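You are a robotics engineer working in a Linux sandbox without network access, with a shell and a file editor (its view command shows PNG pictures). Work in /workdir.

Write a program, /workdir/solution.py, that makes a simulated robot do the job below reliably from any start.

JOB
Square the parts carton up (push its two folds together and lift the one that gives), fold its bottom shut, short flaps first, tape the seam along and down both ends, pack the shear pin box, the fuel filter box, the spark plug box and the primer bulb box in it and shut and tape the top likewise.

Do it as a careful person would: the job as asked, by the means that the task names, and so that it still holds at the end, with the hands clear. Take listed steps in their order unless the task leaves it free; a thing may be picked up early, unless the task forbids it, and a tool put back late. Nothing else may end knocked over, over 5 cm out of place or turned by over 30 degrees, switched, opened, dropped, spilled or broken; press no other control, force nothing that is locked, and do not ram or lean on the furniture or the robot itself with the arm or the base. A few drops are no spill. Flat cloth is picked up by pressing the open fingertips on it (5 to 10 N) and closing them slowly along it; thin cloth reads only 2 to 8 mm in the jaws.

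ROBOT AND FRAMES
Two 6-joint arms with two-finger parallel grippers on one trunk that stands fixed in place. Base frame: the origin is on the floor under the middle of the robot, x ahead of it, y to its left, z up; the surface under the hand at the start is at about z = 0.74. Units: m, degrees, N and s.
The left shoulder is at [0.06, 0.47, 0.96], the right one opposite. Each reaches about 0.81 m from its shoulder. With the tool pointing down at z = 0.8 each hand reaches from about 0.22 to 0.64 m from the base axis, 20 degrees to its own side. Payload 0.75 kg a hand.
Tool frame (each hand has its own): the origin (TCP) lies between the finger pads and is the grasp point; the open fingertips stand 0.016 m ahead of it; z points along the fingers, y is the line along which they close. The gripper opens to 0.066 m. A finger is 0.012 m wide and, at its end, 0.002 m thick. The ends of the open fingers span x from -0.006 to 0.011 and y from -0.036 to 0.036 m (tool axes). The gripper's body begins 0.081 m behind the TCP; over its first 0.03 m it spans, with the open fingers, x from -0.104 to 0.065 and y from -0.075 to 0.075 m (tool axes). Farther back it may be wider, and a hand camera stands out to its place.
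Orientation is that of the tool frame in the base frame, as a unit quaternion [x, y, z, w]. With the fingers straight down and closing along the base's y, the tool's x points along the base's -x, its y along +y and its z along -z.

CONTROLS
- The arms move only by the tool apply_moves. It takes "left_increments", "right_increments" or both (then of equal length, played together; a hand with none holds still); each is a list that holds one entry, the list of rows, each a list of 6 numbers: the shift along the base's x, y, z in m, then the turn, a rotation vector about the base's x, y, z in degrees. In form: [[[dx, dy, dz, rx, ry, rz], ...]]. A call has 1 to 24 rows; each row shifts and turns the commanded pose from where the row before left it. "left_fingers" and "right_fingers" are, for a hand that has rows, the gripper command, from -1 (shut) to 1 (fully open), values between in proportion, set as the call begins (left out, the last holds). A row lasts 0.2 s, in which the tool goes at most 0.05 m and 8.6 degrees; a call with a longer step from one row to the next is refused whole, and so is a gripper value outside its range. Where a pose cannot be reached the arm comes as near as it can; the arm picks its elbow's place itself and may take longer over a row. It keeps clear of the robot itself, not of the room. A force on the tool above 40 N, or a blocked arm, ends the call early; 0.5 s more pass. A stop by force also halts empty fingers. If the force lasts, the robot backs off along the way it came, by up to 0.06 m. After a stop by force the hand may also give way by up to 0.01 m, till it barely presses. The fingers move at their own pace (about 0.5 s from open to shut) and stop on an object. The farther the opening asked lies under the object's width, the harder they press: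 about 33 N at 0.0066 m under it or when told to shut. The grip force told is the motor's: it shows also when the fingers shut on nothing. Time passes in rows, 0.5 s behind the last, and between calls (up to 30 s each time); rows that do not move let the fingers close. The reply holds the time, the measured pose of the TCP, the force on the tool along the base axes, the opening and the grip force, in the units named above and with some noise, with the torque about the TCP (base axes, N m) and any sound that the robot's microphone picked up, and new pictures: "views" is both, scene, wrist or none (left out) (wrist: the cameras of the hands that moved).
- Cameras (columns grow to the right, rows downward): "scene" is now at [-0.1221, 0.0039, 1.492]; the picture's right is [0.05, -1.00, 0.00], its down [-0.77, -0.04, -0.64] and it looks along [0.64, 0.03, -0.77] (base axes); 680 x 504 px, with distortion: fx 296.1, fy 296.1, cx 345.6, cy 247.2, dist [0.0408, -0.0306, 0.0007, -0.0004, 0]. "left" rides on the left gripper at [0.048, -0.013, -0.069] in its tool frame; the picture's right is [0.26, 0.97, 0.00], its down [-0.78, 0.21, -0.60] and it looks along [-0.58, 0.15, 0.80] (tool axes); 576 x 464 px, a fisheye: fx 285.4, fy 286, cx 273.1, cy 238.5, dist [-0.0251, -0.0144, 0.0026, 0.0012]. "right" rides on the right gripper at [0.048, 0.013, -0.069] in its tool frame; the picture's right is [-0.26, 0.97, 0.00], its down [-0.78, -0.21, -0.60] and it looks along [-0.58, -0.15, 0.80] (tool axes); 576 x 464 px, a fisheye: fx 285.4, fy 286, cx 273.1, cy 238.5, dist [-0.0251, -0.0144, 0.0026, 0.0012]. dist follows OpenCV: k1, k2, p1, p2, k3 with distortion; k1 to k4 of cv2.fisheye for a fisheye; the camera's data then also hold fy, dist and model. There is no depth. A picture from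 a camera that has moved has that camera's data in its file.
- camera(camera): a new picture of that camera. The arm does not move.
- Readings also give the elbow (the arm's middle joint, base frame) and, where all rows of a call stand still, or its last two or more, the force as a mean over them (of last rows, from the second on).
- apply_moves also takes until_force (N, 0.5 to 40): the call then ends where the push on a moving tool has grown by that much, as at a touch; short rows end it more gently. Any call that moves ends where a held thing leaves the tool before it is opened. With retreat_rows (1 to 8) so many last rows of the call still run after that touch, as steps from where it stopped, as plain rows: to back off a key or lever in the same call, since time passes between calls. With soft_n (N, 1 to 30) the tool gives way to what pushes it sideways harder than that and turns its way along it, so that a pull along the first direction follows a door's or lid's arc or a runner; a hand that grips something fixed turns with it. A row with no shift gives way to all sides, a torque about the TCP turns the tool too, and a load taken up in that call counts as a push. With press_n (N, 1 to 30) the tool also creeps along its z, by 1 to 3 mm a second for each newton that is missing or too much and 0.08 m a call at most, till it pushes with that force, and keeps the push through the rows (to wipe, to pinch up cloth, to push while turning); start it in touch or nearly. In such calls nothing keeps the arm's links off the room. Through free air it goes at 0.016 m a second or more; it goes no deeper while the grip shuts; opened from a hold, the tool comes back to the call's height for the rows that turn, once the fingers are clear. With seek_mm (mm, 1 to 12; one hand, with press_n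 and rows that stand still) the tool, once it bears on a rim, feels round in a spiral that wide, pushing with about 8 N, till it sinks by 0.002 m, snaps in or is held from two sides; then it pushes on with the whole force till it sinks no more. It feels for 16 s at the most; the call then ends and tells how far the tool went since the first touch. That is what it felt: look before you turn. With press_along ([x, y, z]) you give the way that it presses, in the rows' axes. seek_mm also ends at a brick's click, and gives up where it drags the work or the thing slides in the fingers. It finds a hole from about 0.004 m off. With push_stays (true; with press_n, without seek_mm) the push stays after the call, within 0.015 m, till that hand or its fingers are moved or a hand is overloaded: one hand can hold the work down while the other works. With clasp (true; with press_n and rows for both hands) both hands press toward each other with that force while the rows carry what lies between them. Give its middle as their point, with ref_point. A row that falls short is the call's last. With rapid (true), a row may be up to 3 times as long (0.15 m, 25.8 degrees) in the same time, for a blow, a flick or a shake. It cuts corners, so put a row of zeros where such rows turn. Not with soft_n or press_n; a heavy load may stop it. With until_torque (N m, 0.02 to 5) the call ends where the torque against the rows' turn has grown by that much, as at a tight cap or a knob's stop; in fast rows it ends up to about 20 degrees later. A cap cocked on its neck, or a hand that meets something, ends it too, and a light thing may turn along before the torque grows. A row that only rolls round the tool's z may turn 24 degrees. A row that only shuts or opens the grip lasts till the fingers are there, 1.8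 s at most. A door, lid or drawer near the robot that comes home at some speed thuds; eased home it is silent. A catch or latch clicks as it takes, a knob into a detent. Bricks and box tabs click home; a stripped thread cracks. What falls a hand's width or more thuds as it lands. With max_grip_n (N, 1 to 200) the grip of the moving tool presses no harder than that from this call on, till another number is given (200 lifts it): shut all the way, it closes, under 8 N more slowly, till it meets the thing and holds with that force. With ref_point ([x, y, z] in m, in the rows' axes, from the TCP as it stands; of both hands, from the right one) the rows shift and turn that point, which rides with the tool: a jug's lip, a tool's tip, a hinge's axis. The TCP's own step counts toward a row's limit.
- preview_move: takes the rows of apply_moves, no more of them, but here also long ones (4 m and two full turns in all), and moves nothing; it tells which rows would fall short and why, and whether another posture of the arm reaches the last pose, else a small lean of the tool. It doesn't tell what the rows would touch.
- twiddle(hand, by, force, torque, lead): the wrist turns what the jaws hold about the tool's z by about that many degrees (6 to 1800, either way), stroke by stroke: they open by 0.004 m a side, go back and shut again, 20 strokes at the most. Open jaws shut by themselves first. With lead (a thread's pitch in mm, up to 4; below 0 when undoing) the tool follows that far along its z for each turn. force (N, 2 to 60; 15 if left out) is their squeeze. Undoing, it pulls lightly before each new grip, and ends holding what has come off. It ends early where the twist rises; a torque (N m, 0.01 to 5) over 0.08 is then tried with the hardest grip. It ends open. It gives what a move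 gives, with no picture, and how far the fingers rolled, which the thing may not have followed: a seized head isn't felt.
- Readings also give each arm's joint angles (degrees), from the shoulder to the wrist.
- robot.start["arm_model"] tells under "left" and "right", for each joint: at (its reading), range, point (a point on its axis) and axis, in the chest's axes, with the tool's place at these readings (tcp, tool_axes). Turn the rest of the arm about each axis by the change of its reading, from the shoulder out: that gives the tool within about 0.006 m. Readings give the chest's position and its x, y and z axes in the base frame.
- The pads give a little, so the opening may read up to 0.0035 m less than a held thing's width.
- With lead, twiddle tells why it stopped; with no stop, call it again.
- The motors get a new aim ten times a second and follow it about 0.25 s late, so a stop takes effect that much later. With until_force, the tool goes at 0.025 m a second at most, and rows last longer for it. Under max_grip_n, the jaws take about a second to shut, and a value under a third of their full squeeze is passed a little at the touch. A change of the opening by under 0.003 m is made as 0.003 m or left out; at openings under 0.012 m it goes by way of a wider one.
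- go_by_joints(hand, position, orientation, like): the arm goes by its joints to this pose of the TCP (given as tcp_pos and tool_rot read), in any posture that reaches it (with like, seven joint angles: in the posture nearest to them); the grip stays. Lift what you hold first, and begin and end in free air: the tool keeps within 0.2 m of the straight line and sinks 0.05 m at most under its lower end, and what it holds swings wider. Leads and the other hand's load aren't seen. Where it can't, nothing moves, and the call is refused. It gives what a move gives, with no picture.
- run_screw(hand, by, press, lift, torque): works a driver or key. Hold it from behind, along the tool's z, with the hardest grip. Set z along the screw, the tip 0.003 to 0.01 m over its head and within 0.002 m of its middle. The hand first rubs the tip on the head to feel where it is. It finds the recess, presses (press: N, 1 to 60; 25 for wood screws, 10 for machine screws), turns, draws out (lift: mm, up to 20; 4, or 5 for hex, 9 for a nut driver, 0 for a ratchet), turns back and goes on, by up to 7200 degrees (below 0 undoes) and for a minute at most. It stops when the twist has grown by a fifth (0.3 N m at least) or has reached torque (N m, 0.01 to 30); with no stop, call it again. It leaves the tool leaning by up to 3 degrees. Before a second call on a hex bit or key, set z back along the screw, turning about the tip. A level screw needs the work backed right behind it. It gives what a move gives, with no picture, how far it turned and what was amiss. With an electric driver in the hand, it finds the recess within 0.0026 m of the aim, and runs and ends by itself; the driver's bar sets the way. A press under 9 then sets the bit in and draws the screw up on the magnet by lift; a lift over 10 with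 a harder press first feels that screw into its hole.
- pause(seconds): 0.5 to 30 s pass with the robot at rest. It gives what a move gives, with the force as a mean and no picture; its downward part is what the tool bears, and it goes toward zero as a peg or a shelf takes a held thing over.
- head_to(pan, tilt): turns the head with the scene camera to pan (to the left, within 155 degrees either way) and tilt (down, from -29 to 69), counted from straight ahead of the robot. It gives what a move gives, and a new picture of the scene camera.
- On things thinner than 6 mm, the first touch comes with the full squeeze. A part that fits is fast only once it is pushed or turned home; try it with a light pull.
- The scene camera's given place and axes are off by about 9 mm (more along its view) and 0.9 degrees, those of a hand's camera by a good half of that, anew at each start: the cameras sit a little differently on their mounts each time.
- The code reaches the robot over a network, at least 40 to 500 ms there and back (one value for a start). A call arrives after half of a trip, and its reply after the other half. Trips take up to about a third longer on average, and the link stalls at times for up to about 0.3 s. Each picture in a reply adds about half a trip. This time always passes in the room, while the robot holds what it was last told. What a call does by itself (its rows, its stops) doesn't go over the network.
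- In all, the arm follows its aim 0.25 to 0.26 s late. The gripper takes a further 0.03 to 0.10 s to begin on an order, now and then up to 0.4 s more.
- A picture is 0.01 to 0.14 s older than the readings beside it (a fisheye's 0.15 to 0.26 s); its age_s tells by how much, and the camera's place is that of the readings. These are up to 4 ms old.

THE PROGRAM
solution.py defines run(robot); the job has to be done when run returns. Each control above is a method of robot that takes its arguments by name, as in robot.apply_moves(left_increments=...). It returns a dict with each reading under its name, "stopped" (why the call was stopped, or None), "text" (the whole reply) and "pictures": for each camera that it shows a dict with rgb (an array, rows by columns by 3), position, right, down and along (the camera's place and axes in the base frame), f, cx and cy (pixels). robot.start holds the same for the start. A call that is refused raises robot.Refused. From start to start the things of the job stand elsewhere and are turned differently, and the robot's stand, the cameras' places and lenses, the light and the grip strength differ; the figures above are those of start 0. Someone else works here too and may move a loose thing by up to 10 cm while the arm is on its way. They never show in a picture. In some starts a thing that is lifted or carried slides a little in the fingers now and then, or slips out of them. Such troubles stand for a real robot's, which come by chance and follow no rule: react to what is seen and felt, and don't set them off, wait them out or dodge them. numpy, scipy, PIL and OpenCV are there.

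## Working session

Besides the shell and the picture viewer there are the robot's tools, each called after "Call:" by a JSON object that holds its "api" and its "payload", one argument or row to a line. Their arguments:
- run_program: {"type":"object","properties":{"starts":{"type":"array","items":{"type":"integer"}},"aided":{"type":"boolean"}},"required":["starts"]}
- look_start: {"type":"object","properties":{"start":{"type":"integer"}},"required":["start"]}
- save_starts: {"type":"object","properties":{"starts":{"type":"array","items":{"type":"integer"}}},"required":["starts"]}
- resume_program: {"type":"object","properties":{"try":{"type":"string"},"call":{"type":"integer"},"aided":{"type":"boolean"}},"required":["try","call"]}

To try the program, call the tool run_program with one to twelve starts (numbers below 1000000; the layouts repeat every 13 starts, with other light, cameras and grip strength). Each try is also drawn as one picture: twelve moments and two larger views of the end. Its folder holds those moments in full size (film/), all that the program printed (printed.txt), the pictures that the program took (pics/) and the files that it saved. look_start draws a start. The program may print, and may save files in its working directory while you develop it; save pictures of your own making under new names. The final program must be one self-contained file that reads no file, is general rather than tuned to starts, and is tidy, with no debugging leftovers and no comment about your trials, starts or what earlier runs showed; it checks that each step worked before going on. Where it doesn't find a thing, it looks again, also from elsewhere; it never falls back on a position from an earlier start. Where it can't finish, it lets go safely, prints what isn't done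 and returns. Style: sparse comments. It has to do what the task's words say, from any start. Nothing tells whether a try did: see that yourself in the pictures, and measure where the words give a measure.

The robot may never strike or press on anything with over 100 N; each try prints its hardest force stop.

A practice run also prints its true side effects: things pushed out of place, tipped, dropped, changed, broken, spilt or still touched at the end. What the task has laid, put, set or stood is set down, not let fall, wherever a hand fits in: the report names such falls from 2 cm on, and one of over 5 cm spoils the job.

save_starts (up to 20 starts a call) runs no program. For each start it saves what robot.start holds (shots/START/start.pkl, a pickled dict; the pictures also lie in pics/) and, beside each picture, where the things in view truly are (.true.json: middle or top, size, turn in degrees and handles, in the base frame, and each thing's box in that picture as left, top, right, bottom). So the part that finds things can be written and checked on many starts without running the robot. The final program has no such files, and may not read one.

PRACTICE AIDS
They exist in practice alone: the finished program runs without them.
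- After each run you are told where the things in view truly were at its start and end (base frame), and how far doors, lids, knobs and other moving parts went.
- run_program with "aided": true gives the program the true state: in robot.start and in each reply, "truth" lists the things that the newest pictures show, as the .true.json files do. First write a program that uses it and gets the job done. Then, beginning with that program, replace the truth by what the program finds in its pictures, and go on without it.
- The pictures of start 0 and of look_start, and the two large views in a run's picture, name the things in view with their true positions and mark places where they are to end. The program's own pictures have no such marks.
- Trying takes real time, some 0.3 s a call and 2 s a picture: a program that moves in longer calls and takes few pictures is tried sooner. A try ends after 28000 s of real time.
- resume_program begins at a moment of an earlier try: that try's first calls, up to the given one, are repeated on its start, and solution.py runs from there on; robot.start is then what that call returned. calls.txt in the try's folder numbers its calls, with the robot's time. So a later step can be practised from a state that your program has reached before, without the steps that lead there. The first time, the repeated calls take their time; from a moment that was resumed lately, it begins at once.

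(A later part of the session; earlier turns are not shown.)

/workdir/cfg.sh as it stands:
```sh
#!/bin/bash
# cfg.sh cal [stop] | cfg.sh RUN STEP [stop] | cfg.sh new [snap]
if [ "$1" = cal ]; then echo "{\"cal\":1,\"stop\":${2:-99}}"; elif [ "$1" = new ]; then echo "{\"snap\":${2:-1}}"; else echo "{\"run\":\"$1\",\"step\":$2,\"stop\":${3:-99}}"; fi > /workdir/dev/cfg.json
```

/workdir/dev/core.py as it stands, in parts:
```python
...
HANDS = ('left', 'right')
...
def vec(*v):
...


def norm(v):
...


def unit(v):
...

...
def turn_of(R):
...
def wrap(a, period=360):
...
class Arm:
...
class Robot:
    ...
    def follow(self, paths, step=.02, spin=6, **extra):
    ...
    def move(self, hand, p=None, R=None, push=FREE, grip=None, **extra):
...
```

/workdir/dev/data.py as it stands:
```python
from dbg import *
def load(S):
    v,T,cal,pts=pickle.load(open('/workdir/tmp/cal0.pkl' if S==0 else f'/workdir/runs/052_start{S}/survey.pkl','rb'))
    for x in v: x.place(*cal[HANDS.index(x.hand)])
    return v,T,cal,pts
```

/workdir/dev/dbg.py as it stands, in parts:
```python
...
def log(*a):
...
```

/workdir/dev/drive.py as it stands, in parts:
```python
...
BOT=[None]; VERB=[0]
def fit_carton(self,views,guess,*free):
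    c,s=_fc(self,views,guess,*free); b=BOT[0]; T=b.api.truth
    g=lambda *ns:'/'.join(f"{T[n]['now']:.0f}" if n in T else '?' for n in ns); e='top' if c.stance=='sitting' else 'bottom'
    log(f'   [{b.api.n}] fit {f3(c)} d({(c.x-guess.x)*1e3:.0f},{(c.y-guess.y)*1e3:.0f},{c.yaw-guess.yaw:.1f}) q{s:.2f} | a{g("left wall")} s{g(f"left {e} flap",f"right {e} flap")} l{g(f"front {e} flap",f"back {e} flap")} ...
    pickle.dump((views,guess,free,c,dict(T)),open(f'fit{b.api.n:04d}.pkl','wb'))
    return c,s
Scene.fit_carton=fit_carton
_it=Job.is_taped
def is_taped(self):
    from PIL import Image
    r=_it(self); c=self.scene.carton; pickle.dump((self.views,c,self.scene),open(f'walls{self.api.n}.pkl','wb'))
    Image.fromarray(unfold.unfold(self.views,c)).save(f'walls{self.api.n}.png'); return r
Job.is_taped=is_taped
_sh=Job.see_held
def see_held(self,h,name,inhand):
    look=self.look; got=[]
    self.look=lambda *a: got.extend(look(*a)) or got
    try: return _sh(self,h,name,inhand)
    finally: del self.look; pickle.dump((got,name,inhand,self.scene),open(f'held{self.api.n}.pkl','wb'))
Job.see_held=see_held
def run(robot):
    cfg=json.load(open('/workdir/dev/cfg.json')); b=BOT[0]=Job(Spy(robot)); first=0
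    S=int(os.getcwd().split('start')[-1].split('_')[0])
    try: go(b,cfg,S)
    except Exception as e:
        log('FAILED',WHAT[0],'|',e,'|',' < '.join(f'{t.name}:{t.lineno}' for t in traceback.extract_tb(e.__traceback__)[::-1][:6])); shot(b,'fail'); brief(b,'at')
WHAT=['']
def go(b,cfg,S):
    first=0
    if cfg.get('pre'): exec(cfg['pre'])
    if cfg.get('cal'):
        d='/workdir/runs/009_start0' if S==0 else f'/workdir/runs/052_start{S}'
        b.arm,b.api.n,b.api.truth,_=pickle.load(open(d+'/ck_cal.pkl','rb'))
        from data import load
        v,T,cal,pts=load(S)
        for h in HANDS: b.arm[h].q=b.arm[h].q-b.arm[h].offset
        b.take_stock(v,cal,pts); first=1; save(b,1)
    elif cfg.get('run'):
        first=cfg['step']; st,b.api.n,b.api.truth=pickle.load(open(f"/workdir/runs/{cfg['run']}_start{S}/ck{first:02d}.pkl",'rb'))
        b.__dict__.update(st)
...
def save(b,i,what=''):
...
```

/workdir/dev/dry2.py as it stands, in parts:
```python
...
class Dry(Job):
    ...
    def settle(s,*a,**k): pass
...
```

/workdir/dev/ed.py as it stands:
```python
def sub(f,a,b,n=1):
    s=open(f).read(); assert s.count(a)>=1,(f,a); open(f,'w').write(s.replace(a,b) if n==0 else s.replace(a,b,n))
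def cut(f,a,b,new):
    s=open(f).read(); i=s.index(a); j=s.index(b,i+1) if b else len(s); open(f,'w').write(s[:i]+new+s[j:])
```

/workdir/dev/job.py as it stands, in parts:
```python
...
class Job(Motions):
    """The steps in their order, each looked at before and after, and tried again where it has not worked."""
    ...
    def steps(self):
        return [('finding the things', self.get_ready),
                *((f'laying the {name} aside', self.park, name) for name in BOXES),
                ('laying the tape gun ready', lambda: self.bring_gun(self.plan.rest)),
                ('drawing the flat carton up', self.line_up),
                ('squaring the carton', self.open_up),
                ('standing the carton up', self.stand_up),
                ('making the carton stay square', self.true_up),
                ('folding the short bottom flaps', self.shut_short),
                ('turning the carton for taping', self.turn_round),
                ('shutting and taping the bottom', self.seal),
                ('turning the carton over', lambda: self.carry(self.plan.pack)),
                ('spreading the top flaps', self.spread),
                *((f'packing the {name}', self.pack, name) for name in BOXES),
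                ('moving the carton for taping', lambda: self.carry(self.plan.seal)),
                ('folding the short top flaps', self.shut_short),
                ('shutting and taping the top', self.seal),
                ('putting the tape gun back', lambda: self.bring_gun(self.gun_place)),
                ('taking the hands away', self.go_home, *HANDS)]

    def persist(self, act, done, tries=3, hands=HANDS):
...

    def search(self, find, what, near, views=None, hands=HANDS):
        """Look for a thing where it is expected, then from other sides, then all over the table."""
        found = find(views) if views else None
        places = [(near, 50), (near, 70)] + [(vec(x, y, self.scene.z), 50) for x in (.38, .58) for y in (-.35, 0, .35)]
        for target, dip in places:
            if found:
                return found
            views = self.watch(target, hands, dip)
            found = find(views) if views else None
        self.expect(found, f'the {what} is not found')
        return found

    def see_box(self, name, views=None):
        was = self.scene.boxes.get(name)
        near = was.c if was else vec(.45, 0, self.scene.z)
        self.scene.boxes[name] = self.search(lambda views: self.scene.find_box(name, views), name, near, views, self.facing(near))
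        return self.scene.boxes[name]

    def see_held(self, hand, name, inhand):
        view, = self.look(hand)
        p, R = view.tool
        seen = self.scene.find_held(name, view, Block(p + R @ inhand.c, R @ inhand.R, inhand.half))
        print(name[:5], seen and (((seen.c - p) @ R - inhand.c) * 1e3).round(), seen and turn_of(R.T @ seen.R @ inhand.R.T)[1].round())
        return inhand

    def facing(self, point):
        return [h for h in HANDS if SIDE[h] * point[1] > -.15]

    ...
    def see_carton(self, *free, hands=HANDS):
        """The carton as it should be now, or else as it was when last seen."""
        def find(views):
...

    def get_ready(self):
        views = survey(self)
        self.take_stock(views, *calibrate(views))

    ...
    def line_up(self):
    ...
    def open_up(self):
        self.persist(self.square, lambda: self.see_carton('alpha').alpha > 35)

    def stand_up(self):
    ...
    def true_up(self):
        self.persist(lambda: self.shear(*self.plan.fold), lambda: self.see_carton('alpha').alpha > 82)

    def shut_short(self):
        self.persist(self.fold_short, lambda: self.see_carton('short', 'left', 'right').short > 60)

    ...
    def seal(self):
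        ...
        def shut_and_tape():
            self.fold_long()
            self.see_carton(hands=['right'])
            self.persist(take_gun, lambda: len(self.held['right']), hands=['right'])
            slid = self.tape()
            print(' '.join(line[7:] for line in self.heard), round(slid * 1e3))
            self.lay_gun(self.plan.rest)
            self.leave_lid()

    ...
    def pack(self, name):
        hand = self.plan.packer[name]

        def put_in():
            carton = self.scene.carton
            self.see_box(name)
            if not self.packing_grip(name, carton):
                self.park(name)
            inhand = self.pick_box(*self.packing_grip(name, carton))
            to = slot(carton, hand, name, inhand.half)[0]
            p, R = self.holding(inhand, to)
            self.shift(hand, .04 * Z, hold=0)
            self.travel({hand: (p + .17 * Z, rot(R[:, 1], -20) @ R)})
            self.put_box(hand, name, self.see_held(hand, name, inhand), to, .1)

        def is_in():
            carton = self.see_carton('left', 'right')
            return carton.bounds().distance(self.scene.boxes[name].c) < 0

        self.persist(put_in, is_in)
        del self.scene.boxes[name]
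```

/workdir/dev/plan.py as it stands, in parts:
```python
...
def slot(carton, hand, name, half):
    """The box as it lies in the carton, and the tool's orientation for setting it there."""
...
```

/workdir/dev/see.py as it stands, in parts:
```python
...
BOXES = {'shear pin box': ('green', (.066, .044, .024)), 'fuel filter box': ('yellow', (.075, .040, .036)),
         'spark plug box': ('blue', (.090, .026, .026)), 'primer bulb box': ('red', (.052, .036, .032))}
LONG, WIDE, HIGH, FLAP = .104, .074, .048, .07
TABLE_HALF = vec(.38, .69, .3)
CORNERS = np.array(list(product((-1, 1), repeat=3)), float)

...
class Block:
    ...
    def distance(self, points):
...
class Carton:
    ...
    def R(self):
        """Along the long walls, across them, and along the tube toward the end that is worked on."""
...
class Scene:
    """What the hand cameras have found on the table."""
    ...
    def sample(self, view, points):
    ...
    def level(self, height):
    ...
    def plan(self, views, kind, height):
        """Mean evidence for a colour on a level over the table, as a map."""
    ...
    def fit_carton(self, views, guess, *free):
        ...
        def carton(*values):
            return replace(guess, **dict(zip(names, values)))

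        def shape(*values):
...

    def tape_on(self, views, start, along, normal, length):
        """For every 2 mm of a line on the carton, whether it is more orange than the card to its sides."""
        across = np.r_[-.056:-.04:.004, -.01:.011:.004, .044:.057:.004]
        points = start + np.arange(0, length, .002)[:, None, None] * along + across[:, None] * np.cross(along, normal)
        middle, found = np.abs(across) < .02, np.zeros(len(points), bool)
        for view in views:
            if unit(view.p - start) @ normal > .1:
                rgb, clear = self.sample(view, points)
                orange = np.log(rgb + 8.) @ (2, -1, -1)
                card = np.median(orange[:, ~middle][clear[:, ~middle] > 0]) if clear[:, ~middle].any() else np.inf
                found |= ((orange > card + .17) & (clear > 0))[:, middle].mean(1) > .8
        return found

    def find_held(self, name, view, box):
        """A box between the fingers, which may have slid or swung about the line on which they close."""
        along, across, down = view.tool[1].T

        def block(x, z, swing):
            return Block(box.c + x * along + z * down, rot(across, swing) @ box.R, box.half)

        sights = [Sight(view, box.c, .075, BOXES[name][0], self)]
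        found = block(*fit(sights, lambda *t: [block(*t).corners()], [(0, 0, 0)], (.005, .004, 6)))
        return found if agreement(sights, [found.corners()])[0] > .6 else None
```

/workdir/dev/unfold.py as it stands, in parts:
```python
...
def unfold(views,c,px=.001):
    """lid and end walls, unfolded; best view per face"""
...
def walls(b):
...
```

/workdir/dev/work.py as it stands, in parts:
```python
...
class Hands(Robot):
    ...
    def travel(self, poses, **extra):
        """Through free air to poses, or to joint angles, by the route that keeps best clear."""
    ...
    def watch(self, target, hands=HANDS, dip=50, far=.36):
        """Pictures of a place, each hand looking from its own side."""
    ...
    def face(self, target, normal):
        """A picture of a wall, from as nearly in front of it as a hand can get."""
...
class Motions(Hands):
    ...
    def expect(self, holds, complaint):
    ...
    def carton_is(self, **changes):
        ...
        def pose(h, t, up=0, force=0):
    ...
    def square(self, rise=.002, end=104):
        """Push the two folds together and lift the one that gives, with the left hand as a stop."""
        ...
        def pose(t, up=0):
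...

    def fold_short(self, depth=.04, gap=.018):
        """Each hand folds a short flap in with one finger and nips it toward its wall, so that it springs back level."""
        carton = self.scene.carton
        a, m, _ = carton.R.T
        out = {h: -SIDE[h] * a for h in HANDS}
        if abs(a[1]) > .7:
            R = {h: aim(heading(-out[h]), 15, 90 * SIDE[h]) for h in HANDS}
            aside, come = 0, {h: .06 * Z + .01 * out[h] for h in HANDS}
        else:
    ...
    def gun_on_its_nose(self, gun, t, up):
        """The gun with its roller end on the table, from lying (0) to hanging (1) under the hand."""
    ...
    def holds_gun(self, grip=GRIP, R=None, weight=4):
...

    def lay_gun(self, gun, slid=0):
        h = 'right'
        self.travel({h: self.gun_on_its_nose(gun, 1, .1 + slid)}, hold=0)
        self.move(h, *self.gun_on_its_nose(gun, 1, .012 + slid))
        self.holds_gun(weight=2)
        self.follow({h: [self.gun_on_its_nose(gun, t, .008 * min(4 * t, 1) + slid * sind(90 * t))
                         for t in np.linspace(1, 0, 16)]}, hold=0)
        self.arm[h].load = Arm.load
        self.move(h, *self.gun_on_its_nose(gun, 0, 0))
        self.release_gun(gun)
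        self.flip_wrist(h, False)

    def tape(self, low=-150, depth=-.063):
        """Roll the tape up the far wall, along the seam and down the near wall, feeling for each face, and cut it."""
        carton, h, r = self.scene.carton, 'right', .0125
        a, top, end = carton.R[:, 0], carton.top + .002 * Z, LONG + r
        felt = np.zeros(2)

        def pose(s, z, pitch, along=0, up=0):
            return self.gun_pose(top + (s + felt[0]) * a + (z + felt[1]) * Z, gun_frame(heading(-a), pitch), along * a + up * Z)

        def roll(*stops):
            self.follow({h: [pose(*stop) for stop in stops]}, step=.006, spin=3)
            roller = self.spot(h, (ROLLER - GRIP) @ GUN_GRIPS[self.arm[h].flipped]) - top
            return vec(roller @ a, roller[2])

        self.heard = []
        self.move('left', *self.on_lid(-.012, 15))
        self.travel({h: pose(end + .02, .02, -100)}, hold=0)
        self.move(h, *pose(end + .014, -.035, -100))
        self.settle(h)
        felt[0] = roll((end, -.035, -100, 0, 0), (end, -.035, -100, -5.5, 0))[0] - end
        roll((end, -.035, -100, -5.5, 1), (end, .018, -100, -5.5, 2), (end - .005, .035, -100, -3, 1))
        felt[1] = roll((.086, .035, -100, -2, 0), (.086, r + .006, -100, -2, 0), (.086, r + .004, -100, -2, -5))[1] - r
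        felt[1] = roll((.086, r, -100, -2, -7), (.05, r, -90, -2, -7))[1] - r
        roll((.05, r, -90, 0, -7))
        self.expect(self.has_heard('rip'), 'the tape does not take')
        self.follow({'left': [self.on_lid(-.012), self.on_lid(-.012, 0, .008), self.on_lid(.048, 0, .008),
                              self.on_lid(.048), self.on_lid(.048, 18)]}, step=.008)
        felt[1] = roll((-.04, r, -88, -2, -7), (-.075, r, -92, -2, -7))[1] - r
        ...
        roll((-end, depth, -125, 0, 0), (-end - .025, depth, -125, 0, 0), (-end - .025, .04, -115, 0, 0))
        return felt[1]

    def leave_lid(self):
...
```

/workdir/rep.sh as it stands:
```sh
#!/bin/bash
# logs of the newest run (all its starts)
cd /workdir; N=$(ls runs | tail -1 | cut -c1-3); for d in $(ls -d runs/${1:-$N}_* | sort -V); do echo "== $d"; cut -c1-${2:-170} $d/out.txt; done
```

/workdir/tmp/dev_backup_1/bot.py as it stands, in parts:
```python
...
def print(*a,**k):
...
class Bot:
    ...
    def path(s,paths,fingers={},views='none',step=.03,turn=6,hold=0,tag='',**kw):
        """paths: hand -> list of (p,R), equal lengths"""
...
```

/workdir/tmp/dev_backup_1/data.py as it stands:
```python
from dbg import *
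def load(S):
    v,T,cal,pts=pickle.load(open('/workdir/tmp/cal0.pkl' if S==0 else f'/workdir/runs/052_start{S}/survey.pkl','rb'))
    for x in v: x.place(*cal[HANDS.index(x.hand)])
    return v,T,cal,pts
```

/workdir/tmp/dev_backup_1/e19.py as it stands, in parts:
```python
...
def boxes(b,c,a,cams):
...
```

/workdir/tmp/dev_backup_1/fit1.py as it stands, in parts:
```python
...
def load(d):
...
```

View /workdir/runs/064_start0/walls384.png

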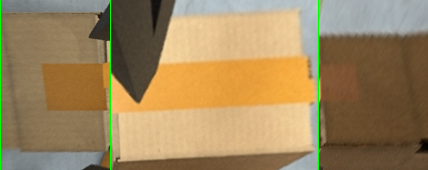

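View /workdir/runs/064_start0/film.png

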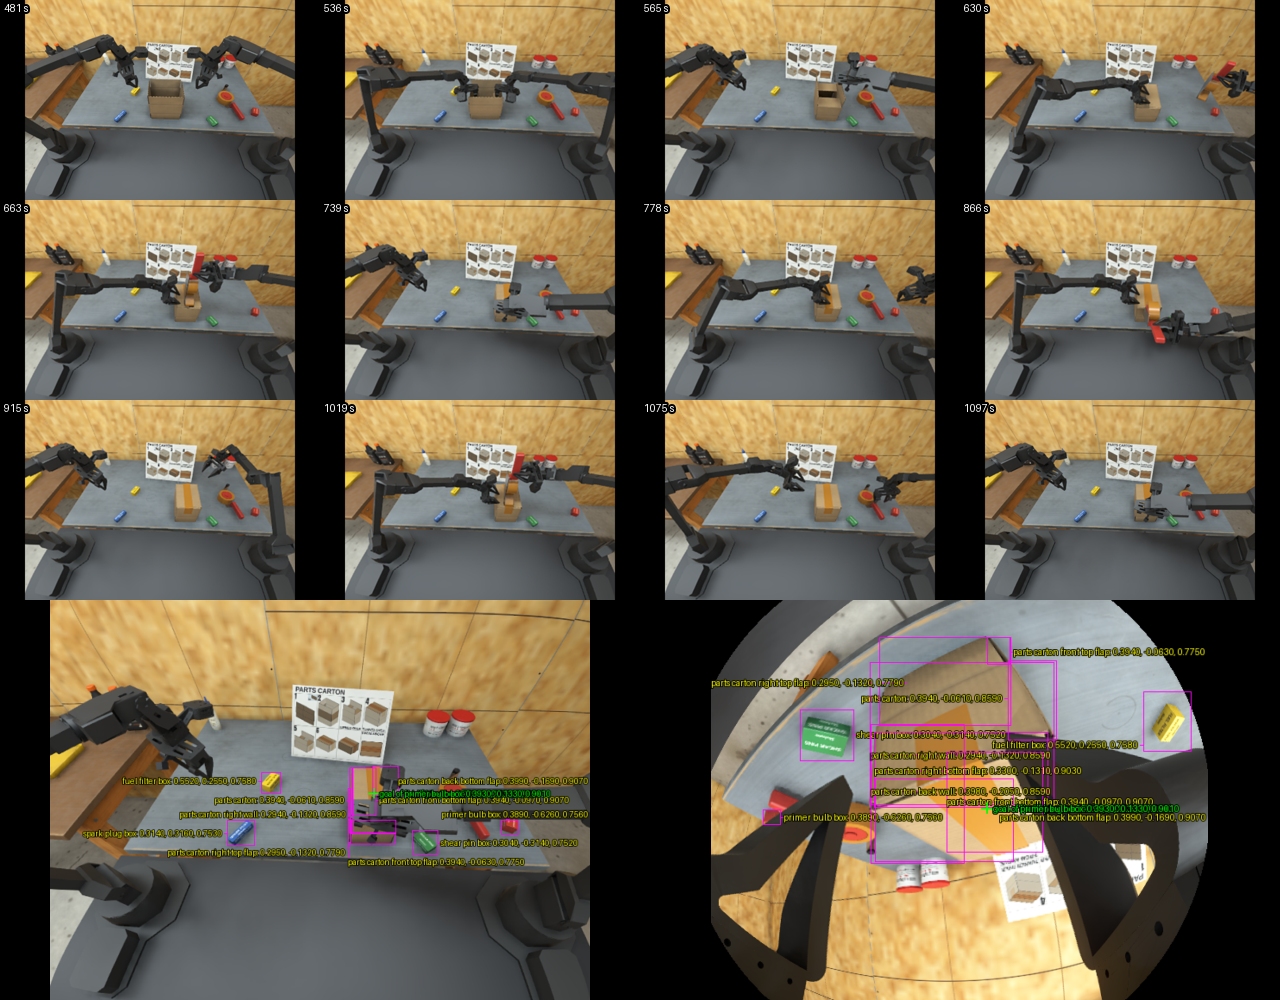

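```bash
cd /workdir; cat mos.py
```

```text
import sys
from PIL import Image, ImageDraw
# usage: mos.py ncols scale file[:l,t,r,b] ...
import os; os.path.exists('/workdir/tmp/m.png') and os.remove('/workdir/tmp/m.png')
nc=int(sys.argv[1]); sc=float(sys.argv[2]); ims=[]
for a in sys.argv[3:]:
    f,*c=a.split(':'); f=sorted(__import__('glob').glob(f))[-1]; m=Image.open(f).convert('RGB')
    if c: m=m.crop(tuple(map(int,c[0].split(','))))
    m=m.resize((int(m.width*sc),int(m.height*sc)),Image.LANCZOS)
    ImageDraw.Draw(m).text((2,2),f.split('/')[-1][:-4],fill=(255,255,0))
    ims.append(m)
w=max(m.width for m in ims);h=max(m.height for m in ims)
W=Image.new('RGB',(w*nc,h*((len(ims)+nc-1)//nc)))
for i,m in enumerate(ims): W.paste(m,(w*(i%nc),h*(i//nc)))
W.save('/workdir/tmp/m.png'); print(W.size)
```

```bash
cd /workdir; cat > dev/t14.py <<'E'
import sys,pickle,glob
from dbg import *
from job import *
from PIL import Image
views,c,scene=pickle.load(open(sys.argv[1],'rb'))
a=c.R[:,0]; lid=c.top+.004*Z
for v in views:
    print(v.hand,v.p.round(3),[round(float(unit(v.p-(lid+LONG*o))@o),2) for o in (a,-a)])
out=a; start=lid+LONG*out-.008*Z
across=np.arange(-.07,.0701,.005)
P=start+np.arange(0,.07,.005)[:,None,None]*-Z+across[:,None]*np.cross(-Z,out)
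for v in views:
    if unit(v.p-start)@out>.1:
        rgb,clear=scene.sample(v,P); print((100*(np.log(rgb+8.)@(2,-1,-1))).astype(int)); print(rgb[3,::3]); print(clear[:,14])
Image.fromarray(np.hstack([v.rgb for v in views[1:]])).save('/workdir/tmp/m.png')
E
cd dev; python3 t14.py ../runs/064_start0/walls384.pkl
```

```text
left [0.318 0.08  1.139] [-0.55, -0.01]
right [ 0.261 -0.311  1.142] [-0.62, 0.08]
right [ 0.583 -0.356  0.977] [0.41, -0.82]
right [ 0.179 -0.075  1.006] [-0.96, 0.77]
[[-12 -12 -12  -5  25 100  97  95 101  97 112 116 118 115 113 129 125 121  98  94  98  83  79  67  68  62 104  81  84]
 [-14 -13 -15  -5  26  83 102 101  98  96 114 117 121 115 116 120 123 119 101  99  98 105 102  98 106 104 112  84  85]
 [-11 -11 -12  -6  25  92 108 105 103 101 116 124 118 115 123 121 128 116 108 103 103 101 104 104 103 104 107  93  85]
 [-12 -13 -11  -7  32  92 104  98 101 105 114 120 119 122 120 116 132 118 102 101 103 106 103 101 104 106 119  85  87]
 [-12 -13 -12  -5  26  88 104 105 101 106 118 116 123 119 116 115 126 120 102 106 105 102 101 105 101  99 134  83  85]
 [-14 -13 -10  -6  28  87  96  94 102 104 116 118 116 127 115 117 127 109 107 106 101 105 108 105 109 110 117  87  84]
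 [-10 -10 -11  -6  33  90  95  93  99 104 108 111 117 114 115 122 122 112 100 104 106 108 108 104 102  96 129  85  88]
 [-11 -10 -11  -5  26  93  96 102 100  99 100  96 100 104 107 108 109 108  98 104 109 104 105 107  98  99 112  81  87]
 [-12 -13 -11  -5  37  90  98  96  98 103  96  99 101 104  99 104  97  99 111 103 103 103 107 101 105 107 113  84  85]
 [-12 -15 -11  -6  34  98  98  99 100 100 101  98  96  95 104 103 107 108 105 105 107 106  99 103 107 103 110  80  84]
 [-12 -14 -12  -2  29  82  94 104 101  99 101  99 102 104 103 105 102 108 109 112 108 110 102 110 108  94 116  82  79]
 [-13 -15 -11  -5  33  90  94  94  97  95 104  96 100 105 104 103 111 102 105 102 104 110 105 109 105 105  98  86  85]
 [-13 -13 -13  -6  28  97  98  96  97 101  98 106  99 104  99 109  99 101 105 103 111 108 108 103 105 105 102  90  80]
 [-15 -12 -14  -5  34  88 100 100 105 101 101 100 106 100 104 106 104 103 108 112 107 107 110 111 105 105 114  83  82]
 [-13 -14 -13  -5  36  96 102  99 101  99  98 104 102 101 105 101 103 105 108 107 100 105 103 105 112 106  95  84  87]]
[[167 178 179]
 [165 171 172]
 [111  81  48]
 [110  80  47]
 [125  84  50]
 [124  83  52]
 [109  81  47]
 [105  77  44]
 [103  75  44]
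 [ 89  69  44]]
[1 1 1 1 1 1 1 1 1 1 1 1 1 1 1]
```

View /workdir/tmp/m.png

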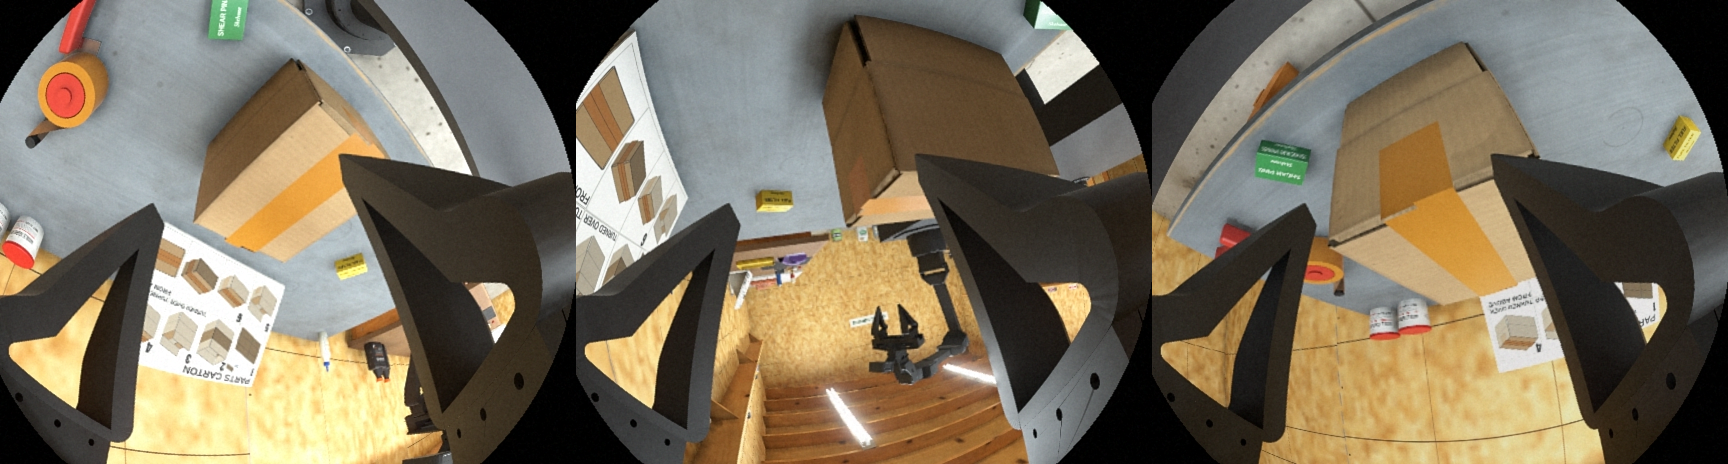

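```bash
cd /workdir; python3 mos.py 1 2 runs/064_start0/walls384.png runs/064_start0/walls464.png runs/064_start0/walls534.png; ./rep.sh 062 | grep -n "p-1\|rip" | head -30
```

```text
(856, 1020)
21:   [298] s-128 m-4 z-16 p-149 | s-127 m0 z-11 p-150 w21.7 
22:   [301] s-118 m-5 z-14 p-150 | s-121 m0 z-11 p-150 w22.0 
23:   [304] s-114 m-5 z-11 p-151 | s-118 m0 z-11 p-150 w22.4 
24:   [307] s-112 m-6 z-13 p-150 | s-114 m0 z-11 p-150 w22.4 
25:   [310] s-111 m-6 z-13 p-150 | s-112 m0 z-11 p-150 w22.7 
26:   [313] s-108 m-5 z-40 p-150 | s-111 m-0 z-38 p-150 w22.7 
27:   [316] s-108 m-5 z-65 p-150 | s-111 m-0 z-66 p-150 w23.1 
28:   [319] s-110 m-2 z-66 p-121 | s-111 m0 z-66 p-120 w23.4 
29:   [323] s-137 m-3 z28 p-114 | s-136 m0 z37 p-115 w23.4 
```

View /workdir/tmp/m.png

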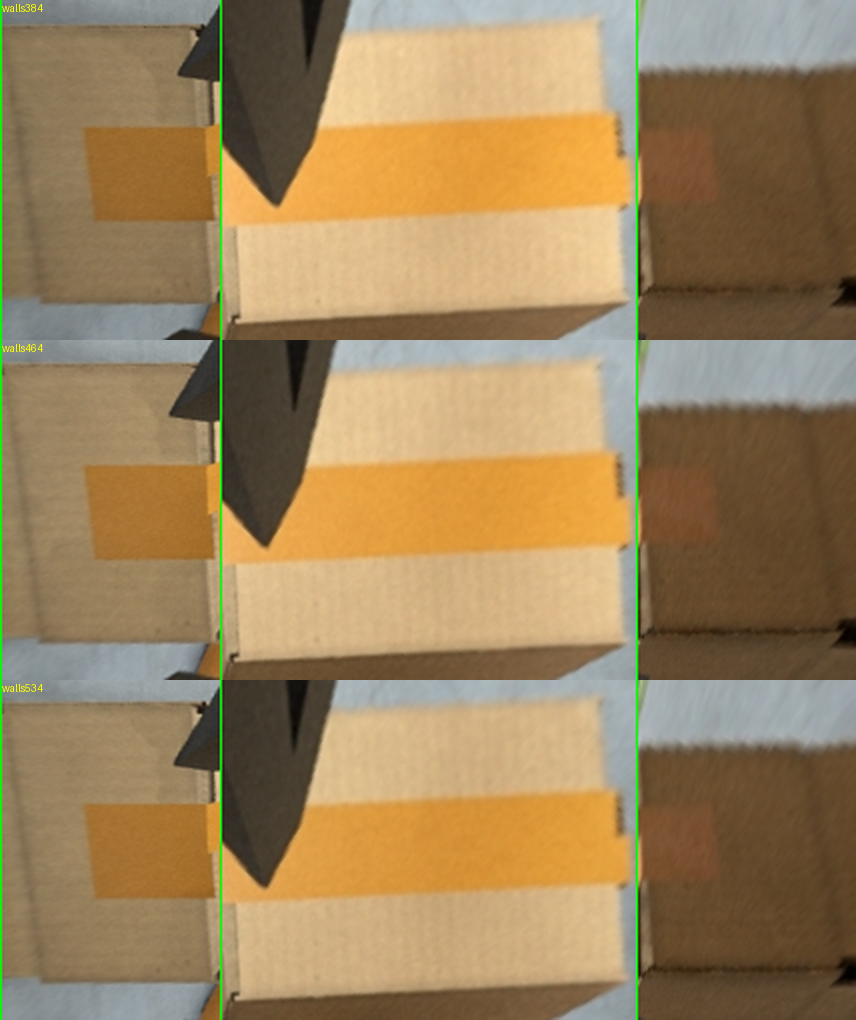

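```bash
cd /workdir
python3 - <<'E'
import sys; sys.path.insert(0,'dev')
from ed import *
f='dev/see.py'
cut(f,"    def tape_on(","    def find_held(",'''    def tape_on(self, views, start, along, normal, length):
        """For every 2 mm of a line on the carton, whether it is more orange than the card to its sides."""
        across = np.array([-.047, 0, .047])[:, None] + np.r_[-.006:.007:.002]
        points = start + np.arange(0, length, .002)[:, None, None] * along + across.reshape(-1, 1) * np.cross(along, normal)
        found = np.zeros(len(points), bool)
        for view in views:
            if unit(view.p - start) @ normal > .1:
                rgb, clear = self.sample(view, points)
                orange = np.where(clear, np.log(cv2.blur(rgb, (1, 3)) + 8.) @ (2, -1, -1), np.nan)
                left, middle, right = orange.reshape(-1, *across.shape).mean(2).T
                found |= middle - np.fmax(left, right) > .07
        return found

    def is_packed(self, name, views, box):
        """Whether a good part of a box's top shows within the carton's walls."""
        height = box.c[2] + box.half[2] - self.z
        inside = Block(self.carton.c, self.carton.R, vec(LONG, WIDE, 1)).distance(self.level(height)) < 0
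        area = (self.plan(views, BOXES[name][0], height)[inside] > 0).sum() * self.CELL ** 2
        return area > box.half[0] * box.half[1]

''')
sub(f,'''            return replace(guess, **dict(zip(names, values)))
''','''            return replace(guess, **{k: np.clip(v, *RANGES.get(k, (-999, 999))) for k, v in zip(names, values)})
''')
sub(f,"CORNERS = np","RANGES = {'alpha': (0, 135), 'short': (-20, 100), 'left': (-100, 92), 'right': (-100, 92)}\nCORNERS = np")
f='dev/work.py'
sub(f,"depth=.04, gap=.018","depth=.04, gap=.015")
cut(f,"    def lay_gun(","        self.arm[h].load = Arm.load\n        self.move(h, *self.gun_on_its_nose(gun, 0, 0))",'''    def lay_gun(self, gun):
        h = 'right'
        self.travel({h: self.gun_on_its_nose(gun, 1, .1)}, hold=0)
        self.move(h, *self.gun_on_its_nose(gun, 1, .014))
        self.holds_gun(weight=2)
        self.follow({h: [self.gun_on_its_nose(gun, t, .008 * min(4 * t, 1)) for t in np.linspace(1, 0, 16)]}, hold=0)
''')
sub(f,"def tape(self, low=-150, depth=-.063):","def tape(self, low=-150, start=-.046, depth=-.063):")
cut(f,"        self.move(h, *pose(end + .014, -.035, -100))","(end, .018, -100",'''        self.move(h, *pose(end + .014, start, -100))
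        self.settle(h)
        felt[0] = roll((end, start, -100, 0, 0), (end, start, -100, -5.5, 0))[0] - end
        roll((end, start, -100, -5.5, 1), ''')
sub(f,"        return felt[1]\n","")
f='dev/job.py'
cut(f,"    def search(","    def see_box(",'''    def search(self, find, what, near, views=None, hands=HANDS):
        """Look for a thing where it is expected, then from other sides, then all over the table."""
        def look_at(target, dip=50):
            views = self.watch(target, hands, dip)
            return find(views) if views else None

        found = views and find(views) or look_at(near) or look_at(near, 70)
        for x, y in product((.38, .58), (-.35, 0, .35)):
            if not found:
                glimpse = look_at(vec(x, y, self.scene.z))
                found = glimpse and look_at(glimpse.c)
        self.expect(found, f'the {what} is not found')
        return found

''')
cut(f,"        print(name[:5]","    def facing(",'''        if not seen:
            return inhand
        return Block(inhand.c + ((seen.c - p) @ R - inhand.c) * (1, 0, .5), R.T @ seen.R, inhand.half)

''')
cut(f,"    def is_taped(","    def get_ready(",'''    def is_taped(self):
        carton = self.see_carton('left', 'right')
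        if min(carton.left, carton.right) < 70:
            return False
        self.carton_is(left=90, right=90)
        a, lid = carton.R[:, 0], carton.top + .004 * Z
        for out in (a, -a):
            self.views += self.face(lid + LONG * out - .03 * Z, out)
        ends = [self.scene.tape_on(self.views, lid + LONG * out - .014 * Z, -Z, out, .02).mean() for out in (a, -a)]
        return min(ends) > .7 and self.scene.tape_on(self.views, lid - .09 * a, a, Z, .18).mean() > .9

''')
sub(f,'''        self.persist(self.square, lambda: self.see_carton('alpha').alpha > 35)
''','''        def square():
            if self.scene.carton.alpha < 10:
                self.line_up()
            self.square()

        self.persist(square, lambda: self.see_carton('alpha').alpha > 35)
''')
sub(f,'''                ('drawing the flat carton up', self.line_up),
''','''                ('drawing the flat carton up', self.line_up),
''')
sub(f,'''lambda: self.see_carton('alpha').alpha > 82)
''','''lambda: self.see_carton('alpha').alpha > 82)
        self.carton_is(alpha=90)
''')
sub(f,".short > 60",".short > 50")
sub(f,'''            slid = self.tape()
            print(' '.join(line[7:] for line in self.heard), round(slid * 1e3))
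''','''            self.tape()
''')
cut(f,"        def is_in():","        self.persist(put_in",'''        def is_in():
            carton = self.see_carton('left', 'right')
            return self.scene.is_packed(name, self.watch(carton.c, [hand], 80, .28),
                                        slot(carton, hand, name, self.scene.boxes[name].half)[0])

''')
f='dev/drive.py'
cut(f,"_it=Job.is_taped","def run(",'''_it=Job.is_taped
def tabs(scene,views,c):
    a=c.R[:,0]; lid=c.top+.004*Z
    s=lambda f:''.join('#' if k else '.' for k in f)
    return ' '.join([s(scene.tape_on(views,lid+LONG*o-.002*Z,-Z,o,.07)[::2]) for o in (a,-a)]+[f'{scene.tape_on(views,lid-.09*a,a,Z,.18).mean():.2f}'])
def is_taped(self):
    from PIL import Image
    r=_it(self); c=self.scene.carton; pickle.dump((self.views,c,self.scene),open(f'walls{self.api.n}.pkl','wb'))
    log(f'   [{self.api.n}] taped',r,tabs(self.scene,self.views,c),''.join(w[0] for l in self.heard for w in l[7:].split(', ')))
    Image.fromarray(unfold.unfold(self.views,c)).save(f'walls{self.api.n}.png'); return r
Job.is_taped=is_taped
_sh=Job.see_held
def see_held(self,h,name,inhand):
    look=self.look; got=[]
    self.look=lambda *a: got.extend(look(*a)) or got
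    try:
        r=_sh(self,h,name,inhand); d=(r.c-inhand.c)*1e3; w=turn_of(r.R@inhand.R.T)[1]
        if r is inhand or norm(d)>3.5 or abs(w)>4: log(f'   [{self.api.n}] held',name[:5],'unseen' if r is inhand else (d.round(),round(w)))
        return r
    finally: del self.look; pickle.dump((got,name,inhand,self.scene),open(f'held{self.api.n}.pkl','wb'))
Job.see_held=see_held
_ip=Scene.is_packed
def is_packed(self,name,views,box):
    from PIL import Image
    b=BOT[0]; r=_ip(self,name,views,box); pickle.dump((name,views,box,self),open(f'in{b.api.n}.pkl','wb')); Image.fromarray(views[0].rgb).save(f'in{b.api.n}.png')
    t=b.api.truth.get(name); c=b.api.truth.get('inside')
    if t and c:
        d=(np.array(t['centre'])-np.array(c['top']))@self.carton.R-(box.c-self.carton.c)@self.carton.R
        log(f'   [{b.api.n}] in',name[:5],r,(d[:2]*1e3).round(),round((t['centre'][2]-.74-box.half[2])*1e3),round(wrap(t['yaw']-box.yaw,180)),t.get('tilt',''))
    return r
Scene.is_packed=is_packed
''')
sub(f,"'short' in free or s<.93","'short' in free or s<.92")
E
cat > dev/t14.py <<'E'
import sys,pickle,glob
from drive import *
for f in sorted(glob.glob('/workdir/runs/*/walls*.pkl')):
    d=pickle.load(open(f,'rb'))
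    if len(d)==3: print(f[14:],tabs(d[2],d[0],d[1]))
E
cd dev; python3 t14.py; cat dry2.py
```

```text
064_start0/walls384.pkl ##########........ ################## 1.00
064_start0/walls464.pkl ##########........ ################## 1.00
064_start0/walls534.pkl ##########........ #################. 1.00
"""offline pass through the job with perfect perception"""
import sys,traceback
from data import *
import job
from job import *
job.print=lambda *a: builtins.print('   >',*a)
class Dry(Job):
    def __init__(s,scene):
        s.scene=scene; s.arm={h:Arm(h) for h in HANDS}; s.held={h:GUN[:0] for h in HANDS}; s.heard=[]; s.put_back={}; s.worst=(0,''); s.n=0
        for h in HANDS: s.arm[h].q=HOME[False]
    def play(s,tracks,*a,**k):
        import inspect
        if inspect.stack()[1].function=='travel':
            c=s.crowding(tracks)
            if c>s.worst[0]: s.worst=(round(c,1),inspect.stack()[2].function)
        for h,t in tracks.items(): s.arm[h].q=np.array(t[-1][:6]); assert margin(s.arm[h].q)>0,(h,s.arm[h].q)
        s.n+=1
    def anchor(s,h,q): s.arm[h].q=q
    def pose(s,h): return s.goal(h)
    def width(s,h): return 0.03
    def settle(s,*a,**k): pass
    def expect(s,ok,why):
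        if not ok and not any(w in why for w in('missed','jams','not take')): raise Failed(why)
    def look(s,*h): return h
    def box_below(s,h,name): return s.scene.boxes[name]
    def gun_is_there(s): return True
    def see_box(s,name,views=None):
        if views is None: assert s.watch(s.scene.boxes[name].c,s.facing(s.scene.boxes[name].c))
        return s.scene.boxes[name]
    def see_gun(s,views=None): assert s.watch(s.scene.gun.c,['right']); return s.scene.gun
    def see_carton(s,*free,hands=HANDS): assert len(s.watch(s.scene.carton.c,hands))==len(hands); return s.scene.carton
    def see_held(s,h,name,inhand): return inhand
    def call(s,*a,**k): pass
    def is_taped(s): return True
    def put_box(s,h,name,inhand,box,above):
        if above<.09: builtins.print('     ',h,name,'to',box.c[:2].round(2),round(box.yaw))
        super().put_box(h,name,inhand,box,above)
    def slide(s,*a): builtins.print('      slide',a[0],np.round(a[1:],2)); super().slide(*a)
    def drag_gun(s,to,tilt): builtins.print('      drag',tilt); super().drag_gun(to,tilt)
for S in map(int,sys.argv[1:]):
    sc=pickle.load(open(f'../tmp/scene{S}.pkl','rb')); b=Dry(sc); t=time.time(); builtins.print('layout',S)
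    try:
        f=f'../tmp/plan{S}.pkl'
        if os.path.exists(f) and not os.environ.get('NEW'): b.plan=pickle.load(open(f,'rb'))
        else:
            b.plan=P=Plan(sc); pickle.dump(b.plan,open(f,'wb')); g=lambda p:f'({p[0]:.3f},{p[1]:.3f},{p[2]:.0f})'
            builtins.print('   flat',g(P.flat),'fold',g(P.fold),'seal',g(P.seal),'B'*P.flipped,'pack',g(P.pack),''.join(h[0] for h in P.packer.values()),'rest',((P.rest.c-sc.gun.c)[:2]*100).round().astype(int),{k:round(float(v),1) for k,v in P.strain.items() if v>.3})
        b.gun_place=sc.gun
        for what,act,*args in b.steps()[1:]:
            b.worst=(0,''); act(*args)
            if b.worst[0]>2: builtins.print('    crowd',what,b.worst)
    except Exception as e:
        builtins.print('FAILED',what,'|',e,'|',' < '.join(f'{t.name}:{t.lineno}' for t in traceback.extract_tb(e.__traceback__)[::-1][:6]))
    builtins.print(f'   {time.time()-t:.0f}s {b.n} plays')
```

```bash
cd /workdir/dev; python3 - <<'E'
from ed import *
sub('dry2.py',"for S in map","Scene.is_packed=lambda *a:True\nfor S in map")
E
ls ../tmp/plan*.pkl | wc -l; timeout 500 python3 dry2.py 0 3 2>&1 | tail -40; cd ..; ./cfg.sh new 0; cat dev/cfg.json
```

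```text
1
layout 0
      right shear pin box to [ 0.31 -0.3 ] 35
      left fuel filter box to [0.56 0.28] -21
      left spark plug box to [0.32 0.31] -31
      right primer bulb box to [ 0.39 -0.63] -26
      drag 0
      slide ('left', 'right') [  0.44  -0.03 -90.  ]
    crowd making the carton stay square (np.float64(4.0), 'shear')
    crowd packing the fuel filter box (np.float64(24.8), 'watch')
    crowd packing the primer bulb box (np.float64(20.0), 'watch')
      drag 0
   3s 287 plays
layout 3
   flat (0.435,-0.010,-90) fold (0.390,0.020,-90) seal (0.435,-0.040,-16) B pack (0.400,0.020,0) llll rest [-18  -6] {'platform': 1.6, 'edge': 0.4, 'table': 1.9, 'limits': 0.6, 'load': 0.4}
      right shear pin box to [ 0.39 -0.04] 53
   > not yet: it does not come out right
      left shear pin box to [0.32 0.39] -16
      left spark plug box to [0.32 0.52] -29
FAILED laying the primer bulb box aside | 'Dry' object has no attribute 'reply' | withdraw:74 < persist:37 < ensure:45 < park:202 < <module>:51
   70s 40 plays
{"snap":0}
```

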